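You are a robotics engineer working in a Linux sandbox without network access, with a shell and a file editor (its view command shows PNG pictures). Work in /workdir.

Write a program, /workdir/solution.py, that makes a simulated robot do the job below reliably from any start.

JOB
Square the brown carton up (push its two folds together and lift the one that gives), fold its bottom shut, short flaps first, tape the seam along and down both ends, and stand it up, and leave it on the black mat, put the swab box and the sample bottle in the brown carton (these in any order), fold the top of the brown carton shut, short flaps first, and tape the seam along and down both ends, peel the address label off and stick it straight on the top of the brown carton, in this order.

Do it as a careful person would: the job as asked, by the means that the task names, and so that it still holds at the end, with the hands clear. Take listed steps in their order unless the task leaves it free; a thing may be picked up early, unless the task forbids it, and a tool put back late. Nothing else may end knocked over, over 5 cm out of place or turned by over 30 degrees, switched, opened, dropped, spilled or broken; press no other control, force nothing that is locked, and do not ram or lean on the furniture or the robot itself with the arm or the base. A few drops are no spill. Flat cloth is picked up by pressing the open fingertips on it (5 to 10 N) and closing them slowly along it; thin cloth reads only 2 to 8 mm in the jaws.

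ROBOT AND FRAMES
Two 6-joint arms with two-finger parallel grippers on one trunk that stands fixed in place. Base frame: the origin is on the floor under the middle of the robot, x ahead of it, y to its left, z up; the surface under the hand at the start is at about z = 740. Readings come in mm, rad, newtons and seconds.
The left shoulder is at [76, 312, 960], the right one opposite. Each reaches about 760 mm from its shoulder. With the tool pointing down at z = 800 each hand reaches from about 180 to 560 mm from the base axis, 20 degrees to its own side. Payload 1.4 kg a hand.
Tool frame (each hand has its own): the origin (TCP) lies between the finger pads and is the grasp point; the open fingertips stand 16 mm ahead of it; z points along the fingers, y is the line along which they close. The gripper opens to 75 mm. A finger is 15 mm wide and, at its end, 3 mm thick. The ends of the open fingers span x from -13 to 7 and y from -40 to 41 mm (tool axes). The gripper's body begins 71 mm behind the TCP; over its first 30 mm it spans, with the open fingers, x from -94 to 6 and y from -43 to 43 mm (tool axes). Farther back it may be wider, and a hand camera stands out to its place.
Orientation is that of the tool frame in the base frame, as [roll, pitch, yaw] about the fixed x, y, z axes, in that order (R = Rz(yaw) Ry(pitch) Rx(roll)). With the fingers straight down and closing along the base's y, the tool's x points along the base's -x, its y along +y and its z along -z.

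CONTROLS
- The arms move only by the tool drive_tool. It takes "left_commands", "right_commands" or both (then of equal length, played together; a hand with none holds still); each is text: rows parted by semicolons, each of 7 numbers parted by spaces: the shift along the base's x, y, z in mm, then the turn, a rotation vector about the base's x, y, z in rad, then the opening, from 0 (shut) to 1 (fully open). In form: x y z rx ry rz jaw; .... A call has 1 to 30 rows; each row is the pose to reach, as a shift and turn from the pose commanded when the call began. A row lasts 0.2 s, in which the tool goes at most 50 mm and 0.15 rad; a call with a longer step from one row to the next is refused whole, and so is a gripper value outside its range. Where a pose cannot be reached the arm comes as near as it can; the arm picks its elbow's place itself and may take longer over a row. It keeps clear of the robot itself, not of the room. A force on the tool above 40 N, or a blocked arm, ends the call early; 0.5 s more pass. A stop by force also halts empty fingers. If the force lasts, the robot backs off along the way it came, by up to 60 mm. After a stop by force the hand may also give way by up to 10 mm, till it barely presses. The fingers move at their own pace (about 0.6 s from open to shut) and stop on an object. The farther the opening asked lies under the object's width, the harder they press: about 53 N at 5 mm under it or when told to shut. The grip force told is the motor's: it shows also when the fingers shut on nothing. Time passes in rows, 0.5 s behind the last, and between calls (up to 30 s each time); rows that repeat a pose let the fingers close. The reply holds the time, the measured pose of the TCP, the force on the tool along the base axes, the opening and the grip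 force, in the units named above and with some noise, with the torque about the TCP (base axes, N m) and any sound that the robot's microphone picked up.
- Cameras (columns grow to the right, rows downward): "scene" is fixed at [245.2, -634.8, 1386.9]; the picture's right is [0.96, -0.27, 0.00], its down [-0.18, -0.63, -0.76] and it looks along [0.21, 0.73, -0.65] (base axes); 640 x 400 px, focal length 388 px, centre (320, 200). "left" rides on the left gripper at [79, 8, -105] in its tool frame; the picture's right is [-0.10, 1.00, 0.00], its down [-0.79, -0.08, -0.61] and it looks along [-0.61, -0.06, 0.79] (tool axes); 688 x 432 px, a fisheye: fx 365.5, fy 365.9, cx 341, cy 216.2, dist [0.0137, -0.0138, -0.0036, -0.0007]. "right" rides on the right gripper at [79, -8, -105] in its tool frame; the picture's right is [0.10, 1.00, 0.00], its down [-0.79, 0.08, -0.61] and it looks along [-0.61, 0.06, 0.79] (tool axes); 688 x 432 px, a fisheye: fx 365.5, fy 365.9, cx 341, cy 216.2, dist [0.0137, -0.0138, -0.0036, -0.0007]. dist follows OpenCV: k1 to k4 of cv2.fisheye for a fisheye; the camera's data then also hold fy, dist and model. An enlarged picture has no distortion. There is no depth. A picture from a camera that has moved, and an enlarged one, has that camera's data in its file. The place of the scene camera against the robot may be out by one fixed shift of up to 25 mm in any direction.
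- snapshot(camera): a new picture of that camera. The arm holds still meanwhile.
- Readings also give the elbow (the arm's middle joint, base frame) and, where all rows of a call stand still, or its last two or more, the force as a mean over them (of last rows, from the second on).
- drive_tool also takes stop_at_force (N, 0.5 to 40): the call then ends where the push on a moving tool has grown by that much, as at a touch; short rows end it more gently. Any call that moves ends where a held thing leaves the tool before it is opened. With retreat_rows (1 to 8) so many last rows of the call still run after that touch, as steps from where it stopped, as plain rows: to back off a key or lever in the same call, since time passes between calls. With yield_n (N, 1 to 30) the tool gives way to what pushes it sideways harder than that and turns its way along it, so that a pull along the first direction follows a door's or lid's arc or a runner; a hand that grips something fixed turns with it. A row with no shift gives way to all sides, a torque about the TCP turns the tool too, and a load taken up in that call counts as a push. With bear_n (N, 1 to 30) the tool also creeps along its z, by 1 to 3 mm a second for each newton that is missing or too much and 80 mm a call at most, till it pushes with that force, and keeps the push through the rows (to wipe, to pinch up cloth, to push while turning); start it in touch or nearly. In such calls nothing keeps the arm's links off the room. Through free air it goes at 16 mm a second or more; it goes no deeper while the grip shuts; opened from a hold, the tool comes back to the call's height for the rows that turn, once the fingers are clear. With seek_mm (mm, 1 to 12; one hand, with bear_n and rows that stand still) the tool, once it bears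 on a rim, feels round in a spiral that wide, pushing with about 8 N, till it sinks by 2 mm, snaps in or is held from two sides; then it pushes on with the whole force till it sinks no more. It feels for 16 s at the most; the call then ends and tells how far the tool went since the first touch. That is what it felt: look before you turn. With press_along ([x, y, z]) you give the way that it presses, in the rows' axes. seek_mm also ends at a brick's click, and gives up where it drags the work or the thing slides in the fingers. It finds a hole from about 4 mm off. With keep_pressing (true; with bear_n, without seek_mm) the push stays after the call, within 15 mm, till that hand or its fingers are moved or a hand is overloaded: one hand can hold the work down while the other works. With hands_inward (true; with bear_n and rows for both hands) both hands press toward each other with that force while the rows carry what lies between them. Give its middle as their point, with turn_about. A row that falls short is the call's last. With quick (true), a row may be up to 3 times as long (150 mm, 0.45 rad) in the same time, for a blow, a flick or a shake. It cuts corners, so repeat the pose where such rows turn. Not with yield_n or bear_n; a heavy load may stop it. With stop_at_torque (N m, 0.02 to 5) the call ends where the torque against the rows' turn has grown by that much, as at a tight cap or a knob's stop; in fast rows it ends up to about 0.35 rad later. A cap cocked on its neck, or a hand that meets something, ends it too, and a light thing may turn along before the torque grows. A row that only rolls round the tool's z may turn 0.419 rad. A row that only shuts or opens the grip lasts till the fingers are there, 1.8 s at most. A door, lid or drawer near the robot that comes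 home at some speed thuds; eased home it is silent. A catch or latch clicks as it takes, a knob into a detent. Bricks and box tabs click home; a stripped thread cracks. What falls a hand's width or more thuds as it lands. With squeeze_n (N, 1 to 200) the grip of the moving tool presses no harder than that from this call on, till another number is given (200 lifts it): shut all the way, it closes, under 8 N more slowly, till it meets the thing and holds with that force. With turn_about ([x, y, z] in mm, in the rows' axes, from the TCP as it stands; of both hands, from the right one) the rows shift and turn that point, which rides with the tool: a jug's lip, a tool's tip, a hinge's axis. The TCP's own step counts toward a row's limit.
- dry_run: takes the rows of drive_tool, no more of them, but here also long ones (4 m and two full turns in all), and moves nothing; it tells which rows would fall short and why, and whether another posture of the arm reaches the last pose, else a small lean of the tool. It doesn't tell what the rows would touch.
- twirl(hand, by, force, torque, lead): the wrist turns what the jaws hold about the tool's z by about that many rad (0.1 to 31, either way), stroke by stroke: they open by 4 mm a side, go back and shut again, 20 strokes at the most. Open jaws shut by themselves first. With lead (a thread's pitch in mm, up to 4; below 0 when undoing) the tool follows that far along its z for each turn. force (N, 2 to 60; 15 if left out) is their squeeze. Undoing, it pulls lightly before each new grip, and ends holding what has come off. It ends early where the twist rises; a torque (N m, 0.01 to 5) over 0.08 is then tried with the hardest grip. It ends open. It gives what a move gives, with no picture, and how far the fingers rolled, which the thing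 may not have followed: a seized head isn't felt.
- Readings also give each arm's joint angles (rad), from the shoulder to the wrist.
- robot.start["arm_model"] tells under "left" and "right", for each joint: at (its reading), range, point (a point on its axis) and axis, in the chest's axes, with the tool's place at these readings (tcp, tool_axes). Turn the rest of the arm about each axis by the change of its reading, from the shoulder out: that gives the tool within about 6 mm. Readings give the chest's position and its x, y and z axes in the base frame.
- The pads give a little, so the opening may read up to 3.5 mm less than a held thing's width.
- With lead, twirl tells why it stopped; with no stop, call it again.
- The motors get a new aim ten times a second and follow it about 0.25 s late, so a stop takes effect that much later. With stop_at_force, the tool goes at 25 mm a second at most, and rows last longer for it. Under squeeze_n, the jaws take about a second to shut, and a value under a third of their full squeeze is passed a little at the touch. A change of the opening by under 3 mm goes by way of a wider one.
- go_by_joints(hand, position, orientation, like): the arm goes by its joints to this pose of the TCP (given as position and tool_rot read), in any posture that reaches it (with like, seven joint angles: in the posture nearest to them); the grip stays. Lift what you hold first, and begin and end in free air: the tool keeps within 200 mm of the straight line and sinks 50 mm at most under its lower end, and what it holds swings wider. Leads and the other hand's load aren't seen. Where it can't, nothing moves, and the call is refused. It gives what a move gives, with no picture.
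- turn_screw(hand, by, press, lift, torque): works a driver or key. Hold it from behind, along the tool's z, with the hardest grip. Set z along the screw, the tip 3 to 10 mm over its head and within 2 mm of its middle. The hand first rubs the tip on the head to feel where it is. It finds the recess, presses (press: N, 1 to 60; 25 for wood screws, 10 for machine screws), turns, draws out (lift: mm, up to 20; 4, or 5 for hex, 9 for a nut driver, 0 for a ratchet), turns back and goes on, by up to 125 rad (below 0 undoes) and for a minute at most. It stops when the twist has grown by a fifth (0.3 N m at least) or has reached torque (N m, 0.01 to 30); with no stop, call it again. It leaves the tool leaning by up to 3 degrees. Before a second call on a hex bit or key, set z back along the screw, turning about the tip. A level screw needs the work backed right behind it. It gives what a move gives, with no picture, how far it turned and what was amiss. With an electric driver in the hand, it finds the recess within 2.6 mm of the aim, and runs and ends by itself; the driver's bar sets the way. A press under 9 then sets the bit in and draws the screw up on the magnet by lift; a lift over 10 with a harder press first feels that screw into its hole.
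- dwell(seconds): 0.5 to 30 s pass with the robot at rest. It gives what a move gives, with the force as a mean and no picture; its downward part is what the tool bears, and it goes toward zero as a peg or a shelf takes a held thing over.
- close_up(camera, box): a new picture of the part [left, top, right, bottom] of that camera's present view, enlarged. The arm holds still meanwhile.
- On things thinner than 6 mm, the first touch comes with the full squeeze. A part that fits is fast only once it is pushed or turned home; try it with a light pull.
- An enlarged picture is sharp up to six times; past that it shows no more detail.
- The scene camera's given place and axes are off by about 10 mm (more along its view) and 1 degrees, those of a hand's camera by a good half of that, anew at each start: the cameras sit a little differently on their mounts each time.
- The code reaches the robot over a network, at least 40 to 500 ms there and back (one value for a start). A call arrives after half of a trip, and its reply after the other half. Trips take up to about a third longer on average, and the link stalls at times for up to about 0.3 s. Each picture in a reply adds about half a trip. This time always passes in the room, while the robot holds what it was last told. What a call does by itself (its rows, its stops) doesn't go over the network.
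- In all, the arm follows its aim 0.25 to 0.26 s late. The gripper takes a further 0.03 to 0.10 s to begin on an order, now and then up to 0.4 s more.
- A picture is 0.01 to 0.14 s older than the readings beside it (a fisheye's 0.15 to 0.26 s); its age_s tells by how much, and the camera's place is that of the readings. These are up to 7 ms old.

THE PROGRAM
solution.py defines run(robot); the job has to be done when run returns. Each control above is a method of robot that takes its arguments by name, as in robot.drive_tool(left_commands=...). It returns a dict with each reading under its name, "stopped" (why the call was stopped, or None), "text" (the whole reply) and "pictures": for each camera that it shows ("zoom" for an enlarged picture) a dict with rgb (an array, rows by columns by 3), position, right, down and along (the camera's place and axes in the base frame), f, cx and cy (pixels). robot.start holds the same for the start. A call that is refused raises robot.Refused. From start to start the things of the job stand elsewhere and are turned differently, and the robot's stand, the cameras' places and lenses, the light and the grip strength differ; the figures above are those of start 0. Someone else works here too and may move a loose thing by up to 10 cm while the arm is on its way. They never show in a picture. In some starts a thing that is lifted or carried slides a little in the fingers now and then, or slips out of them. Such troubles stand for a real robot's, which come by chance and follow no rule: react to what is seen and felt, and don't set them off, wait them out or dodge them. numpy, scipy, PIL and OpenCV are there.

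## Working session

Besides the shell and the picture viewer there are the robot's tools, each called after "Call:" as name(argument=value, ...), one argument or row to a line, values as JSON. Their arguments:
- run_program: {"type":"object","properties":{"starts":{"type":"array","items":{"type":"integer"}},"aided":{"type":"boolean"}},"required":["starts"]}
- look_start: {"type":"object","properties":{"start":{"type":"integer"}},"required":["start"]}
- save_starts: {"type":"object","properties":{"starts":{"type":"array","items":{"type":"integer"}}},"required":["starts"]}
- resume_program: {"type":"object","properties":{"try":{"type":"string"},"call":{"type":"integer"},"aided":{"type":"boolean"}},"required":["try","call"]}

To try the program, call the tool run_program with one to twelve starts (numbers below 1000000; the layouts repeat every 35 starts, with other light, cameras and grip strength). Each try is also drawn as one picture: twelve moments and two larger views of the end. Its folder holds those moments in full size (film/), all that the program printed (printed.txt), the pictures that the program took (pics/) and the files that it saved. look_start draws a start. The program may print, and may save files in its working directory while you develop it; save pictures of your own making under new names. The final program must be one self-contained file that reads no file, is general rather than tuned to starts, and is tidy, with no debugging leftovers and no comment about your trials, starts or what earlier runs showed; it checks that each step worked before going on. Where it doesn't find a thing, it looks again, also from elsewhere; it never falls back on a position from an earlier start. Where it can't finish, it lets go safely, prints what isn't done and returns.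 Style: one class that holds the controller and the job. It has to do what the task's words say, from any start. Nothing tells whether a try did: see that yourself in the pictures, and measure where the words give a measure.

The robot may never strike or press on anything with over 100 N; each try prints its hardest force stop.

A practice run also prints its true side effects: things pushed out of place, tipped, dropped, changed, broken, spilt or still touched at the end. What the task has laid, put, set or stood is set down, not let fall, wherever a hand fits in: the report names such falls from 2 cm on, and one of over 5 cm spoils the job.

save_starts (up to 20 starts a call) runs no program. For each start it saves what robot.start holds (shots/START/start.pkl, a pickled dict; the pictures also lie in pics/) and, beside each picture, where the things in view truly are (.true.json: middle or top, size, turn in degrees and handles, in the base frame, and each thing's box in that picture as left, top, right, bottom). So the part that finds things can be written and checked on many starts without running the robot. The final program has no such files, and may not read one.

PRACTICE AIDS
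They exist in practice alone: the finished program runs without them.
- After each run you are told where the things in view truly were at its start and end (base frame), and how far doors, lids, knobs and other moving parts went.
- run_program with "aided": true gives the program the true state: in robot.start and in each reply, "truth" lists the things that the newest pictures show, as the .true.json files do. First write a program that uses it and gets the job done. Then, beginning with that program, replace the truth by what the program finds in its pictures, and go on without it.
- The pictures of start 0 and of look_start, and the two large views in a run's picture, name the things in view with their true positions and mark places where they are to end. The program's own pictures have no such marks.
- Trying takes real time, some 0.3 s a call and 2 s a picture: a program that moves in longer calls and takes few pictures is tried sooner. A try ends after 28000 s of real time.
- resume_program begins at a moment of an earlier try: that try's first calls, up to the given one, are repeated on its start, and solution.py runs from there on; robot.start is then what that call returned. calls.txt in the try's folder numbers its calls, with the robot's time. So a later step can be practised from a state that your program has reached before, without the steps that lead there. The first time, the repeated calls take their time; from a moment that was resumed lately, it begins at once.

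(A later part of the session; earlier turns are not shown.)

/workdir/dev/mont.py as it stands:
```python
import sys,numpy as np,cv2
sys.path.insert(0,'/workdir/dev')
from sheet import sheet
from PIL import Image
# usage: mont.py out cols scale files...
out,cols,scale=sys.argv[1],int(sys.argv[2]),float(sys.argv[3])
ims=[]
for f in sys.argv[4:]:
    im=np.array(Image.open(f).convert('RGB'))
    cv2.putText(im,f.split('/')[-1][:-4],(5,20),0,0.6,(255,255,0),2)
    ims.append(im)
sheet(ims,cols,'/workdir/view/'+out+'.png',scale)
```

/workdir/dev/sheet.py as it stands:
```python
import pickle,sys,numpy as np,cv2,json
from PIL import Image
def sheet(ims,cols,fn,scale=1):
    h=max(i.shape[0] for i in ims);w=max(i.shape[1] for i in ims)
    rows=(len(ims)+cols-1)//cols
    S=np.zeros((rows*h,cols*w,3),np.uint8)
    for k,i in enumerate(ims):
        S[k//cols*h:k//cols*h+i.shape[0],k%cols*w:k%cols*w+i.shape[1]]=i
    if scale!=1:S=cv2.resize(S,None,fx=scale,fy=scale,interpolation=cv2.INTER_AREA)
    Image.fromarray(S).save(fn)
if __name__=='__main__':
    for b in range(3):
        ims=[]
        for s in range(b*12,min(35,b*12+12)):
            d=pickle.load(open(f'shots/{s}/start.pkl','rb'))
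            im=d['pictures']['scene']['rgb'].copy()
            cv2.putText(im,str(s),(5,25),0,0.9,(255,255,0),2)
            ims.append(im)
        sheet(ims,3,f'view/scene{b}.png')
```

View /workdir/view/a.png

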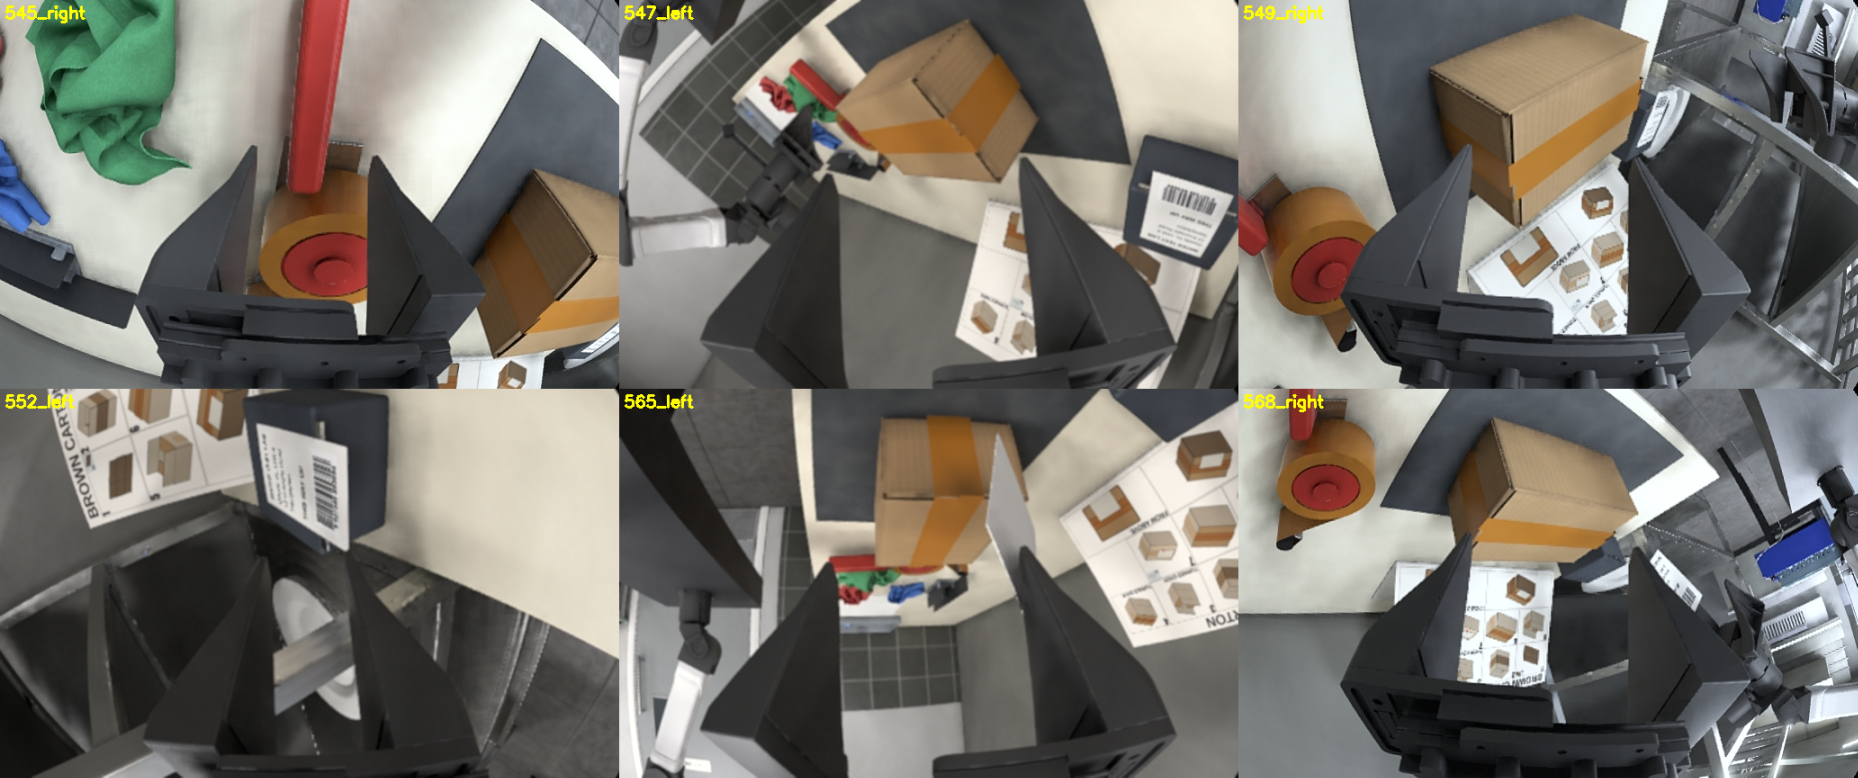

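```bash
cd /workdir; grep -n -E 'locate gun|TROUBLE|Trouble' runs/112_start209/log.txt | sed 's/C[=~].*//; s/<_d[a-z]*//g' | cut -c1-200 | tail -40; sed -n '/^def match/,/^def climb/p' src/a_base.py; sed -n '/^def fill/,/^$/p;/^def cover/,/^$/p;/^def climb/,/^$/p' src/a_base.py; grep -n -A12 '^SHAPES' src/b_things.py
```

```text
255:495 locate gun (386 -219 -38) (-2.7 1.4 -0.5) 1.0 0.9 
256:497 locate gun (386 -218 -38) (0.1 0.3 -0.0) 1.0 0.9 
260:516 locate gun (383 -215 -36) (-0.7 2.5 1.9) 0.8 1.0 
261:518 locate gun (383 -215 -36) (1.8 -1.3 0.0) 0.7 1.0 
262:518 locate gun (436 -198 -132) (55 16 -95) 0.9 0.4 
263:521 locate gun (438 -198 -134) (1.4 -0.5 -1.9) 0.7 1.0 
264:524 locate gun (436 -197 -132) (-2.2 1.3 2.2) 0.5 1.0 
265:524 locate gun (385 -215 -38) (-53 -17 96) 0.9 1.0 
266:526 locate gun (383 -216 -37) (-2.4 -0.6 0.9) 0.8 1.0 
267:528 locate gun (383 -215 -36) (1.3 0.1 0.4) 0.7 1.0 
268:528 locate gun (436 -198 -132) (54 17 -95) 0.9 0.4 
269:TROUBLE pick<take_gun<tape<close RuntimeError('there is no room to grip the gun')
275:543 locate gun (437 -199 -132) (0.9 -0.8 0.2) 0.5 0.9 
276:543 locate gun (437 -199 -132) (0.9 -0.7 0.2) 0.5 0.9 
277:543 locate gun (437 -199 -132) (0.9 -0.6 0.2) 0.5 0.9 
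278:545 locate gun (436 -198 -132) (0.0 -0.1 -0.2) 0.5 1.0 
279:545 locate gun (384 -216 -38) (-52 -18 94) 0.9 1.0 
281:547 locate gun (384 -216 -37) (-0.5 0.1 0.8) 1.0 0.9 
282:549 locate gun (384 -216 -38) (0.1 0.1 -0.2) 1.0 1.0 
286:568 locate gun (386 -214 -37) (2.2 2.8 1.7) 0.8 1.0 
287:570 locate gun (386 -215 -36) (1.6 -1.2 0.2) 0.7 1.0 
288:570 locate gun (439 -197 -131) (54 16 -94) 0.9 0.4 
289:573 locate gun (440 -199 -133) (1.3 -2.0 -1.6) 0.8 0.6 
290:576 locate gun (439 -198 -131) (-0.1 1.4 0.7) 0.5 1.1 
291:576 locate gun (388 -216 -37) (-52 -16 94) 0.9 1.0 
292:578 locate gun (386 -215 -37) (-1.7 0.2 0.6) 0.8 1.0 
293:580 locate gun (386 -214 -36) (0.9 0.5 0.3) 0.7 1.0 
294:580 locate gun (439 -197 -131) (54 17 -95) 0.9 0.4 
295:TROUBLE pick<take_gun<tape<close RuntimeError('there is no room to grip the gun')
304:589 locate gun (438 -198 -131) (-0.5 -0.8 0.2) 0.5 0.9 
305:589 locate gun (438 -198 -131) (-0.4 -0.7 0.2) 0.5 1.0 
306:589 locate gun (438 -198 -131) (-0.5 -0.8 0.2) 0.5 0.9 
307:591 locate gun (440 -197 -134) (1.0 0.7 -2.1) 0.8 1.0 
312:594 locate gun (437 -197 -132) (-2.9 -0.4 1.5) 0.7 1.1 
313:594 locate gun (384 -213 -38) (-56 -17 96) 0.8 1.0 
315:596 locate gun (386 -215 -38) (1.6 -2.1 0.0) 1.0 1.0 
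316:598 locate gun (386 -216 -38) (0.6 -0.6 -0.2) 1.0 1.0 
321:616 locate gun (521 -243 30) (7 2.4 0.0) 1.0 1.0 
322:618 locate gun (522 -243 30) (0.2 0.4 0.2) 0.9 1.0 
325:635 locate gun (512 -274 7) (0.8 -0.0 0.4) 1.0 1.0 
def match(views, shape, places):
    """How well a shape, a list of (colour, corners, weight), fits the pictures at each place."""
    return sum(weight * cover(view, kind, project(view.eye, at(places[:, None, None], corners)))
               for view in views for kind, corners, weight in shape)


def fill(views, shape, place):
    """The mean share of a shape's parts that shows their colours, and the share of the first that is in sight."""
    counts = np.zeros((len(shape), 4))
    for view in views:
        taken = view.hidden
        for part, (kind, corners, _) in enumerate(shape):
            pixels = project(view.eye, at(place, corners.reshape(-1, 3)))
            hull = cv2.convexHull(pixels.clip(-3000, 3000).astype(np.int32))
            within = cv2.fillConvexPoly(np.zeros((HEIGHT, WIDTH), np.uint8), hull, 1) > 0
            values = evidence(view, kind)[within & ~taken]
            counts[part] += ((values > 0).sum(), (values < 0).sum() + (values == 0).sum() / 5, len(values),
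                             cv2.contourArea(hull))
            taken = taken | within
    right, wrong, seen, whole = counts.T
    return (right / (right + wrong + 1)).mean(), seen[0] / (whole[0] + 1)


def rim(length, width, z):
    """Points along the edges of a rectangle, and the edges' outward normals."""
    corners = block(length, width, z, z)[:4]
    spans = np.roll(corners, -1, 0) - corners
    steps = np.linspace(0.03, 0.97, 36)[:, None, None]
    return (corners + steps * spans).reshape(-1, 3), np.tile(unit(np.cross(spans, Z)), (36, 1))


def find_edges(view, eye, points, normals, kind, reach):
    """Seeks a colour's edge near these points; gives which were found, and their planes through the camera."""
    pixels = project(eye, points)
    along = unit(project(eye, points + np.cross(Z, normals)) - pixels)
    across = along[:, ::-1] * (1, -1)
    across *= np.sign(((project(eye, points + normals) - pixels) * across).sum(1))[:, None]
    offsets = np.arange(-reach - 5, reach + 6)
    line = (pixels[:, None] + offsets[:, None] * across[:, None]).clip(-1, WIDTH)
    colour = sample(evidence(view, kind), line)
    windows = np.lib.stride_tricks.sliding_window_view(colour, 11, axis=1)
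    step = np.minimum(windows[..., :3].mean(2), -windows[..., -3:].mean(2))
    sharp = windows[..., :5].mean(2) - windows[..., 6:].mean(2)
    best = np.argmax((step + sharp) * (1 - 0.3 * np.abs(offsets[5:-5]) / reach), 1)
    found = step[np.arange(len(best)), best] > 0.45
    pixels = pixels + across * (best - reach)[:, None]
    line = (pixels[:, None] + np.arange(-4, 4.1, 0.5)[:, None] * across[:, None]).clip(-1, WIDTH)
    profile = sample(view.rgb, line).astype(float)
    outside = profile[:, -3:].mean(1, keepdims=True)
    contrast = profile[:, :3].mean(1, keepdims=True) - outside
    inside = ((profile - outside) * contrast).sum(2) / ((contrast ** 2).sum(2) + 1e-6)
    pixels = pixels + across * (inside.clip(0, 1).sum(1) / 2 - 4.25)[:, None]
    return found, unit(np.cross(rays(pixels), rays(pixels + along)))


def misfit(eye, points, planes):
    """By about how many pixels the points miss their planes."""
    local = ((points - eye[0])[..., None, :] @ eye[1])[..., 0, :]
    return FOCAL * (unit(local) * planes).sum(-1)


def climb(score, centre, spread, rng, first=1200, rounds=11):
    """Maximises a score of many guesses at once, by a narrowing random search."""
    spread = np.asarray(spread, float)
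    guesses = np.vstack([centre, centre + spread * rng.uniform(-1, 1, (first, len(spread)))])
    for step in 0.2 * 0.62 ** np.arange(rounds):
        best = guesses[np.argsort(-score(guesses))[:10]]
        moved = np.repeat(best, 10, axis=0) + step * spread * rng.normal(size=(100, len(spread)))
        guesses = np.vstack([best, moved])
    scores = score(guesses)
    return guesses[scores.argmax()], scores.max()

def cover(view, kind, outlines):
    """The evidence for a colour summed over silhouettes, each that of some prisms, given their corners' pixels."""
    if kind not in view.sums:
        view.sums[kind] = cv2.integral(evidence(view, kind), sdepth=cv2.CV_32F)
    outlines = outlines.astype(np.float32) + 0.5
    count = outlines.shape[2] // 2
    ring, following = np.arange(count), (np.arange(count) + 1) % count
    starts = outlines[:, None, :, np.r_[ring, ring + count, ring]]
    spans = outlines[:, None, :, np.r_[following, following + count, ring + count]] - starts
    rows = outlines[..., 1]
    cuts = np.linspace(rows.min((1, 2)), rows.max((1, 2)), 33, axis=1, dtype=np.float32)[..., None]
    upper, lower = cuts[:, :-1], cuts[:, 1:]
    along = ((upper + lower)[..., None] / 2 - starts[..., 1]) / (spans[..., 1] + 1e-4)
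    columns, crossed = starts[..., 0] + along * spans[..., 0], np.abs(along - 0.5) <= 0.5
    left = np.sort(np.where(crossed, columns, WIDTH).min(3).clip(-1, WIDTH), 2)
    right = np.sort(np.where(crossed.any(3), np.where(crossed, columns, -1).max(3), WIDTH).clip(-1, WIDTH), 2)
    left[..., 1:] = np.maximum(left[..., 1:], right[..., :-1])
    corners = ((right, lower, 1), (left, lower, -1), (right, upper, -1), (left, upper, 1))
    return sum(sign * sample(view.sums[kind], vec(x, y.clip(-1, HEIGHT)).reshape(len(x), -1, 2))
               for x, y, sign in corners).sum(1)

def fill(views, shape, place):
    """The mean share of a shape's parts that shows their colours, and the share of the first that is in sight."""
    counts = np.zeros((len(shape), 4))
    for view in views:
        taken = view.hidden
        for part, (kind, corners, _) in enumerate(shape):
            pixels = project(view.eye, at(place, corners.reshape(-1, 3)))
            hull = cv2.convexHull(pixels.clip(-3000, 3000).astype(np.int32))
            within = cv2.fillConvexPoly(np.zeros((HEIGHT, WIDTH), np.uint8), hull, 1) > 0
            values = evidence(view, kind)[within & ~taken]
            counts[part] += ((values > 0).sum(), (values < 0).sum() + (values == 0).sum() / 5, len(values),
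                             cv2.contourArea(hull))
            taken = taken | within
    right, wrong, seen, whole = counts.T
    return (right / (right + wrong + 1)).mean(), seen[0] / (whole[0] + 1)

30:SHAPES = {
31-    "flat": [("brown", block(*FLAT_SIZE, 745, 751), 1)],
32-    "box": [("green", block(105, 45, TABLE, 780), 1)],
33-    "bottle": [("blue", drum(19, 798, 814), 1)],
34-    "gun": [("gaudy", block(120, 22, 755, 783, -93, -17), 1), ("gaudy", drum(55, 745, 795, 37, 7.5), 1)],
35-    "label": [("white", block(*LABEL_SIZE, 815, 815), 1), ("dark", block(118, 120, TABLE, 814, 26), 1),
36-              ("dark", block(*LABEL_SIZE, 815, 815), -2)],
37-}
38-BUTT_END = [("gaudy", block(24, 20, 783, 783, x, -17), weight) for x, weight in ((-141, 10), (-165, -10))]
39-HAUNTS = {  # the hand that handles a thing, and the middle and spread of its places round the mat
40-    "gun": ("right", (50, -320, 0), (170, 130, 180)),
41-    "box": ("left", (0, 240, 0), (230, 160, 90)),
42-    "bottle": ("left", (20, 210, 0), (250, 190, 0)),
```

```bash
cd /workdir; cat dev/ld.py; cat src/z_dev.py | head -120; ls runs | tail -30 | tr '\n' ' '; ls runs/*/k*_locate_gun.pkl | wc -l
```

```text
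import sys,glob; sys.path.insert(0,'/workdir/dev')
from mock import *
exec(''.join(open(f).read() for f in sorted(glob.glob('/workdir/src/[a-e]*_*.py')))+open('/workdir/src/z_dev.py').read())
Packer.call=_call
def views(run):
    V=pickle.load(open(glob.glob('/workdir/runs/%s*/views.pkl'%run)[0],'rb'))
    for v in V: v.rgb,v.red,v.yellow,v.light=(x.astype('f4') for x in (v.rgb,v.red,v.yellow,v.light))
    return V


# ================================================================ DEV
import sys, pickle, time, traceback
np.set_printoptions(precision=1, suppress=True, linewidth=200)
_call = Packer.call
SHAPES['mat'] = [('dark', block(*MAT_SIZE, MAT_TOP, MAT_TOP), 1)]
def _dcall(self, control, **a):
    self.n += 1; q0 = [x.q for x in self.arms.values()]
    try: r = _call(self, control, **a)
    except Exception as e:
        print('   REFUSED', self.n, control, str(e)[:200]); raise
    for t in r.get('truth') or []: self.T[t['name']] = dict(t, n=self.n)
    known = ('stops so far', 'time', 'left_', 'right_', 'chest', 'left joints allow', 'right joints allow', 'taken')
    for l in r['text'].split('\n'):
        if l and not l.startswith(known) and 'times; it has' not in l and 'heard: rip' != l.strip(): print('   [%d] %s' % (self.n, l[:230]), *([fmt(x) for x in q0 + [a.q for a in self.arms.values()]] if not l.startswith('heard') else []))
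    return r
Packer.call = _dcall
def rel(self, p):
    """true base position -> my frame"""
    M = self.T['black mat']['top']; p = np.array(p, float)
    return at(self.places['mat'], p - (M[0], M[1], 0))
def tplace(self, name, off=(0, 0, 0), dyaw=0):
    t = self.T.get(name)
    if t is None or 'black mat' not in self.T: return np.full(3, np.nan)
    p = rel(self, np.array(t['centre']) + rz(t['yaw']) @ np.array(off, float))
    return vec(p[0], p[1], wrap(t['yaw'] + dyaw + self.places['mat'][2]))
def draw(self, views, shapes, name, scale=.5):
    ims = []
    for v in views:
        im = v.rgb[..., ::-1].clip(0, 255).astype('u1').copy(); im[v.hidden] = im[v.hidden] // 2 + np.array([40, 0, 40], 'u1')
        for shape, place in shapes:
            for k, c, w in (SHAPES[shape] if isinstance(shape, str) else shape):
                if w > 0: cv2.polylines(im, [cv2.convexHull(project(v.eye, at(place, c)).clip(-3e3, 3e3).round().astype('i4'))], True, (0, 255, 0), 1, cv2.LINE_AA)
        ims.append(cv2.resize(im[20:520, 60:940], None, fx=scale, fy=scale, interpolation=cv2.INTER_AREA))
    while len(ims) > 4 and len(ims) % 4: ims.append(ims[0] * 0)
    cv2.imwrite(name + '.jpg', np.vstack([np.hstack(ims[i:i + 4]) for i in range(0, len(ims), 4)]))
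def dsave(self, name):
    d = {k: v for k, v in self.__dict__.items() if k not in ('robot', 'views')}
    d['arms'] = {h: {k: v for k, v in vars(a).items() if k != 'lens'} for h, a in self.arms.items()}
    d['lensinfo'] = self.lensinfo
    pickle.dump(d, open(name + '.pkl', 'wb'))
def dload(robot, path):
    d = pickle.load(open(path, 'rb')); self = Packer.__new__(Packer); self.__dict__.update(d); self.robot = robot; self.taped = d.get('taped'); self.seat = d.get('seat', by_the_neck()); self.droop = d.get('droop', 0.)
    self.arms = {h: SimpleNamespace(**{'sag': 0, **a}) for h, a in d['arms'].items()}
    for h, p in d['lensinfo'].items():
        self.arms[h].lens = cv2.fisheye.initUndistortRectifyMap(np.array([[p['f'], 0, p['cx']], [0, p['fy'], p['cy']], [0, 0, 1]]), np.array(p['dist'], float), np.eye(3), np.array([[FOCAL, 0, MIDDLE[0]], [0, FOCAL, MIDDLE[1]], [0, 0, 1]]), (WIDTH, HEIGHT), cv2.CV_32FC1)
    return self
def cstate(self):
    o = []
    for n, t in sorted(self.T.items()):
        if n.startswith('brown carton ') and 'now' in t and n.split()[2] + n.split()[3] != 'rightwall' and n.split()[2] + n.split()[3] != 'backwall' and (abs(t['now']) > 2.5):
            o.append(''.join(x[0] for x in n.split()[2:4]).upper() + ('=' if t.get('n') == self.n else '~') + '%d' % t['now'])
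    t = self.T.get('address label')
    if t and t.get('n') == self.n and 'gun' in self.places and self.n > 300 and len(self.arms['left'].cargo) + (abs(t['centre'][2] - 815) > 1): o = ['L', fmt(rel(self, t['centre'])), 'y%d t%d' % (t['yaw'], t['tilt']), fmt(t['foot_top_z'])]
    t = self.T.get('red tape gun')
    if t and t.get('n') == self.n and t['centre'][2] > 800: o.insert(0, 'G%s y%d t%d' % (fmt(rel(self, t['centre'])), t['yaw'], t['tilt']))
    t = self.T.get('brown carton')
    return ('C%s%s y%d t%d ' % ('=' if t.get('n') == self.n else '~', rel(self, t['centre']).round().astype(int), t['yaw'], t['tilt']) if t else '') + ' '.join(o)
def fmt(x):
    if isinstance(x, (np.ndarray, list, tuple)): return '(' + ' '.join(fmt(y) for y in x) + ')'
    return '%.0f' % x if isinstance(x, (float, np.floating)) and abs(x) > 3 else '%.1f' % x if isinstance(x, (float, np.floating)) else str(x)
def keep(self, tag, views, place):
    V = [dict(hand=v.hand, eye=v.eye, png=cv2.imencode('.jpg', v.rgb.clip(0, 255).astype('u1'), [1, 97, 7, 0x111111])[1], hidden=np.packbits(v.hidden),
              off=[float(np.median((t - u)[200:300, 400:600])) for t, u in zip(tones_of(v.rgb.astype('f4')), v.tones.astype('f4'))]) for v in views]
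    T = {n: (t, rel(self, t.get('centre') or t.get('top'))) for n, t in self.T.items() if 'black mat' in self.T and (t.get('centre') or t.get('top'))}
    pickle.dump(dict(V=V, T=T, place=place, n=self.n, mat=self.places['mat']), open('k%02d_%s.pkl' % (self.sheet, tag.replace(' ', '_')), 'wb'))
def tones_of(rgb):
    tone = np.log(cv2.GaussianBlur(rgb, (0, 0), 0.9) + 2); return tone[..., 0] - tone[..., 1], tone[..., 1] - tone[..., 2], tone.mean(2)
def unkeep(path):
    d = pickle.load(open(path, 'rb')); V = []
    for v in d['V']:
        rgb = cv2.imdecode(v['png'], 1).astype('f4'); r, y, l = (t - np.float32(o) for t, o in zip(tones_of(rgb), v['off']))
        V.append(SimpleNamespace(hand=v['hand'], eye=v['eye'], rgb=rgb.astype('u1'), tones=np.array([r, y, l], 'f2'), hidden=np.unpackbits(v['hidden']).reshape(HEIGHT, WIDTH) > 0, maps={}, sums={}))
    d['V'] = V; return SimpleNamespace(**d)
def trace(self, tag, *a):
    if a and isinstance(a[0], list) and isinstance(a[0][0], SimpleNamespace):
        self.sheet = getattr(self, 'sheet', 0) + 1
        draw(self, a[0], [(a[1], a[2]), ('mat', self.places['mat'])], 'v%02d_%s' % (self.sheet, tag.replace(' ', '_'))); keep(self, tag, a[0], a[2]); a = a[2:]
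        print(self.n, tag, *map(fmt, a), cstate(self) if 'black mat' in self.T else ''); return
    if tag in ('site', 'drag', 'plan'): print(self.n, tag, *map(fmt, a)); return
    print(self.n, tag, *map(fmt, a), *('%s%s F%s' % (h[0], fmt(self.where(h)), fmt(np.round(self.reply[h + '_ft_force']).astype(int))) for h in SIDES), cstate(self) if 'black mat' in self.T else '')
Packer.trace = trace
_move = Packer.move
FINE = False
def _dmove(self, speed=30, hold=0, **ways):
    if not FINE: return _move(self, speed, hold, **ways)
    ways = {h: w if isinstance(w, list) else [w] for h, w in ways.items()}; heard = ''
    for k in range(max(map(len, ways.values()))):
        heard += _move(self, speed, hold, **{h: w[min(k, len(w) - 1)] for h, w in ways.items()}); self.trace('  fine')
    return heard
Packer.move = _dmove
_travel = Packer.travel
PATHS = False
def _dtravel(self, hand, *a, **k):
    marks = _travel(self, hand, *a, **k)
    if PATHS:
        print(self.n, 'travel', hand, 'lag', fmt(self.lag(hand)), 'F', fmt(np.array(self.reply[hand + '_ft_force'])), cstate(self))
        for p, q in zip(marks, marks[1:]):
            Q = np.linspace(p, q, 9); pose = self.pose(hand, Q); print('     ', fmt(q), fmt((pose.p + pose.R @ TIP)[[4, 8]]), fmt(self.room(hand, Q)))
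    return marks
Packer.travel = _dtravel

PIECES = False
_drive = Packer.drive
def _ddrive(self, orders, jaws, hold=0, **o):
    if not (PIECES and self.arms['right'].held and len(orders.get('right', [])) > 8): return _drive(self, orders, jaws, hold, **o)
    for k in range(0, len(orders['right']), 4):
        _drive(self, {h: q[k:k + 4] for h, q in orders.items()}, {h: j[k:k + 4] for h, j in jaws.items()}, 0, **o); self.call('snapshot', camera='scene'); t = self.T['red tape gun']
        print('   piece', fmt(self.where('right')), 'gun', fmt(rel(self, t['centre'])), t['yaw'], t['tilt'], t.get('foot_top_z'), cstate(self)[:60])
    return ''
Packer.drive = _ddrive
109_start164 109_start166 109_start168 109_start170 109_start171 109_start172 109_start174 110_start113 110_start120 110_start121 110_start136 110_start148 110_start156 110_start171 110_start94 111_start187 111_start188 111_start190 111_start191 111_start193 111_start195 111_start197 111_start199 111_start200 111_start202 111_start206 111_start209 112_start199 112_start202 112_start209 1504
```

```bash
cd /workdir; ls runs/112_start209/v*locate_gun.jpg | xargs -n1 basename | tr '\n' ' '; F=$(ls runs/112_start209/v*locate_gun.jpg | sed -n '5,13p'); python3 dev/mont.py a 3 1.3 $F
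```

```text
v06_locate_gun.jpg v07_locate_gun.jpg v100_locate_gun.jpg v101_locate_gun.jpg v102_locate_gun.jpg v14_locate_gun.jpg v15_locate_gun.jpg v32_locate_gun.jpg v33_locate_gun.jpg v35_locate_gun.jpg v36_locate_gun.jpg v37_locate_gun.jpg v38_locate_gun.jpg v39_locate_gun.jpg v40_locate_gun.jpg v41_locate_gun.jpg v42_locate_gun.jpg v43_locate_gun.jpg v44_locate_gun.jpg v45_locate_gun.jpg v47_locate_gun.jpg v48_locate_gun.jpg v49_locate_gun.jpg v50_locate_gun.jpg v51_locate_gun.jpg v52_locate_gun.jpg v53_locate_gun.jpg v54_locate_gun.jpg v55_locate_gun.jpg v56_locate_gun.jpg v57_locate_gun.jpg v58_locate_gun.jpg v59_locate_gun.jpg v60_locate_gun.jpg v62_locate_gun.jpg v63_locate_gun.jpg v64_locate_gun.jpg v65_locate_gun.jpg v66_locate_gun.jpg v67_locate_gun.jpg v68_locate_gun.jpg v69_locate_gun.jpg v70_locate_gun.jpg v71_locate_gun.jpg v72_locate_gun.jpg v73_locate_gun.jpg v74_locate_gun.jpg v76_locate_gun.jpg v77_locate_gun.jpg v78_locate_gun.jpg v79_locate_gun.jpg v80_locate_gun.jpg v81_locate_gun.jpg v82_locate_gun.jpg v83_locate_gun.jpg v84_locate_gun.jpg v85_locate_gun.jpg v86_locate_gun.jpg v87_locate_gun.jpg v88_locate_gun.jpg v89_locate_gun.jpg v90_locate_gun.jpg v91_locate_gun.jpg v92_locate_gun.jpg v93_locate_gun.jpg v94_locate_gun.jpg v95_locate_gun.jpg v96_locate_gun.jpg v97_locate_gun.jpg v98_locate_gun.jpg v99_locate_gun.jpg 
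```

View /workdir/view/a.png

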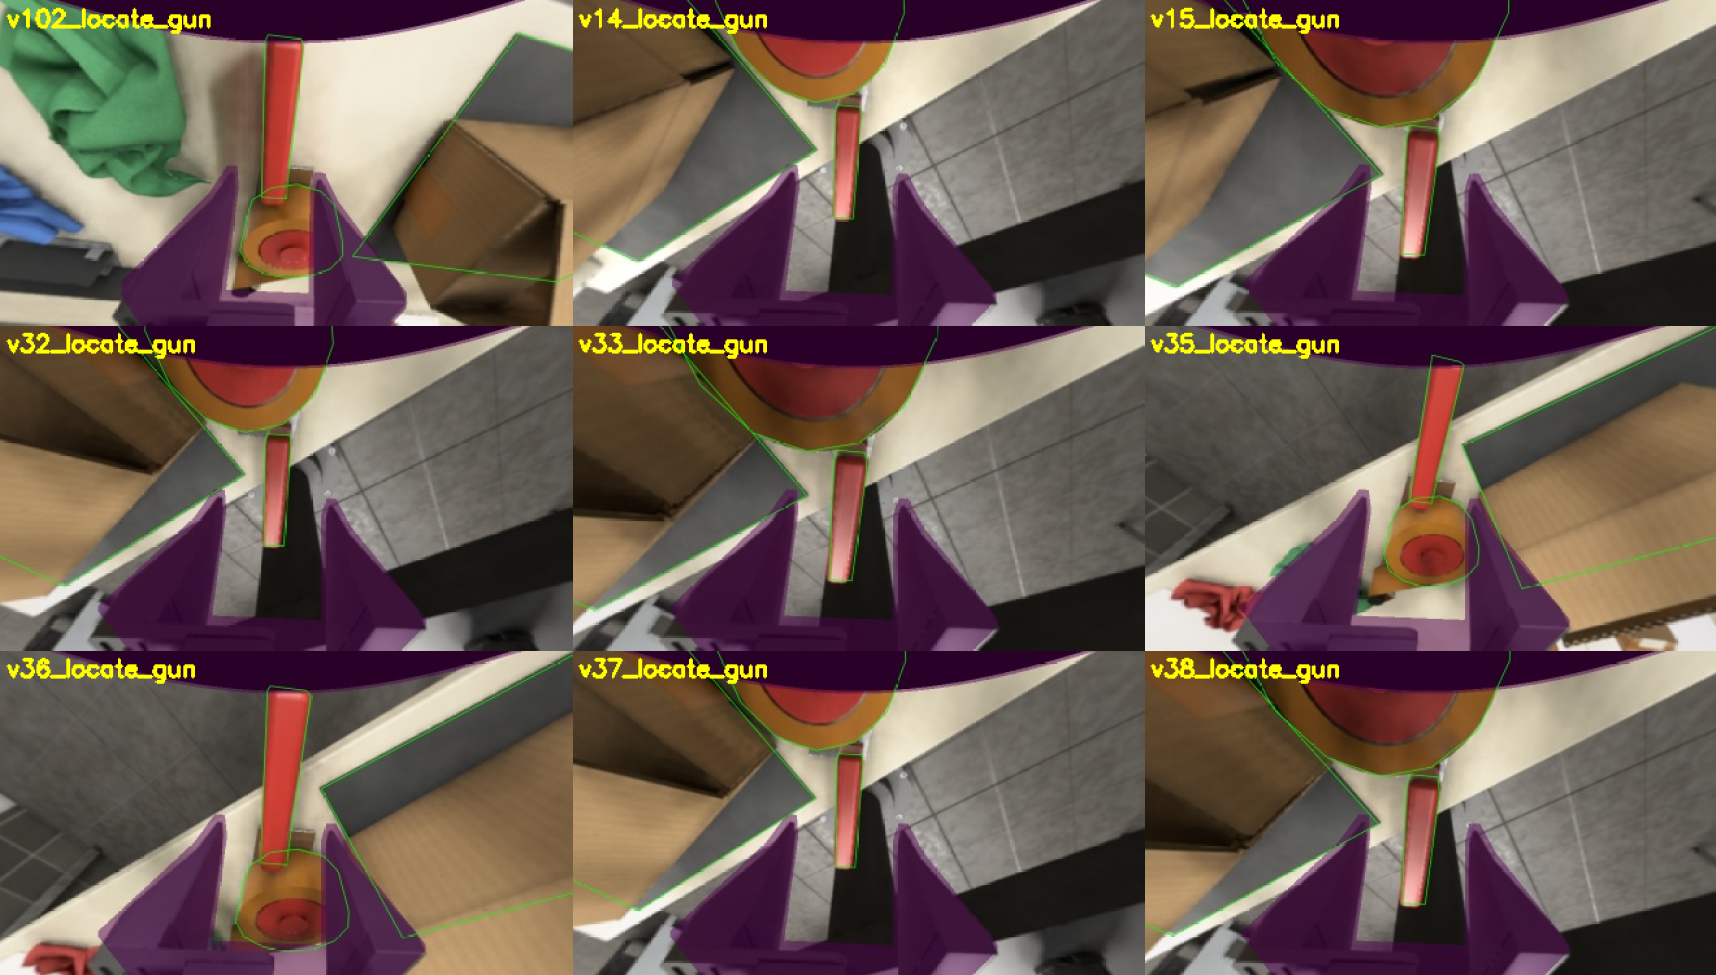

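```bash
cd /workdir; grep -n -E 'locate gun' runs/112_start209/log.txt | sed 's/C[=~].*//; s/<_d[a-z]*//g' | cut -c1-100 | sed -n '1,24p'; F=$(ls runs/112_start209/v4[0-8]_locate_gun.jpg  runs/112_start209/v39_locate_gun.jpg); python3 dev/mont.py a 3 1.3 $F; sed -n '/^def evidence/,/^def /p' src/a_base.py
```

```text
40:83 locate gun (511 -273 7) (0.2 -1.1 0.9) 1.0 0.9 
41:85 locate gun (511 -274 6) (-0.0 -0.1 -0.1) 1.0 1.0 
85:174 locate gun (386 -216 -37) (2.4 2.4 1.5) 0.8 1.0 
86:176 locate gun (386 -217 -37) (1.4 -1.8 -0.0) 0.7 1.0 
199:384 locate gun (382 -214 -36) (-0.9 4 2.2) 0.8 1.0 
200:386 locate gun (383 -213 -36) (1.8 -0.6 0.0) 0.7 1.0 
204:398 locate gun (383 -213 -37) (1.1 -1.2 -5) 1.0 0.9 
205:400 locate gun (384 -214 -37) (1.4 -1.1 -0.1) 1.0 1.0 
209:419 locate gun (385 -217 -37) (2.3 0.5 1.8) 0.8 1.0 
210:421 locate gun (386 -218 -37) (1.8 -2.1 0.0) 0.7 1.0 
211:421 locate gun (439 -201 -131) (54 15 -94) 0.9 0.4 
212:424 locate gun (439 -199 -131) (-0.1 2.1 0.0) 0.7 1.0 
213:427 locate gun (438 -200 -131) (-0.2 -1.2 -1.0) 0.5 0.9 
214:427 locate gun (388 -218 -38) (-50 -20 93) 0.9 0.9 
215:429 locate gun (386 -217 -37) (-2.1 1.2 0.9) 0.8 1.0 
216:431 locate gun (386 -216 -36) (1.4 0.3 0.1) 0.7 1.0 
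217:431 locate gun (439 -199 -131) (54 17 -94) 0.9 0.4 
224:445 locate gun (438 -200 -131) (-0.3 -1.5 -0.4) 0.5 0.7 
225:445 locate gun (439 -200 -131) (0.1 -1.3 -0.4) 0.5 0.7 
226:445 locate gun (438 -200 -131) (-0.3 -1.5 -0.4) 0.5 0.7 
231:448 locate gun (438 -199 -131) (3 -0.2 -5) 0.6 0.9 
232:448 locate gun (386 -217 -36) (-50 -18 89) 0.7 1.0 
234:450 locate gun (385 -217 -37) (2.4 -1.5 -0.9) 1.0 1.0 
235:452 locate gun (386 -217 -38) (0.8 -0.5 -0.2) 1.0 1.0 
def evidence(view, kind):
    """For each pixel, from -1 to 1, whether it shows that colour; 0 where it cannot tell."""
    red, yellow, light = view.tones.astype(np.float32)
    brown = np.minimum(ramp(red + yellow, 0.24, 0.1), ramp(red, 0.05, 0.06))
    gaudy = ramp(red + yellow, 0.8, 0.15)
    found = {
        "brown": lambda: np.minimum(brown, (1 - gaudy) / 2),
        "gaudy": lambda: np.maximum(np.minimum(gaudy, ramp(red, 0.2, 0.1)), np.minimum(brown, 0)),
        "green": lambda: np.minimum(ramp(-red, 0.3, 0.12), ramp(yellow, -0.12, 0.1)),
        "blue": lambda: np.minimum(ramp(-yellow, 0.42, 0.12), ramp(light, -1.5, 0.2)),
        "shaded blue": lambda: ramp(-yellow, 0.36, 0.12),
        "dark": lambda: np.minimum(ramp(-light, 0.42, 0.2), ramp(-light - 8 * (red + yellow), 1.25, 0.45))
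        * (1 - brown) / 2,
        "white": lambda: np.minimum(ramp(light, -0.55, 0.25), ramp(-yellow, 0.012, 0.045)),
    }[kind]()
    return found * ~view.hidden


def cover(view, kind, outlines):
```

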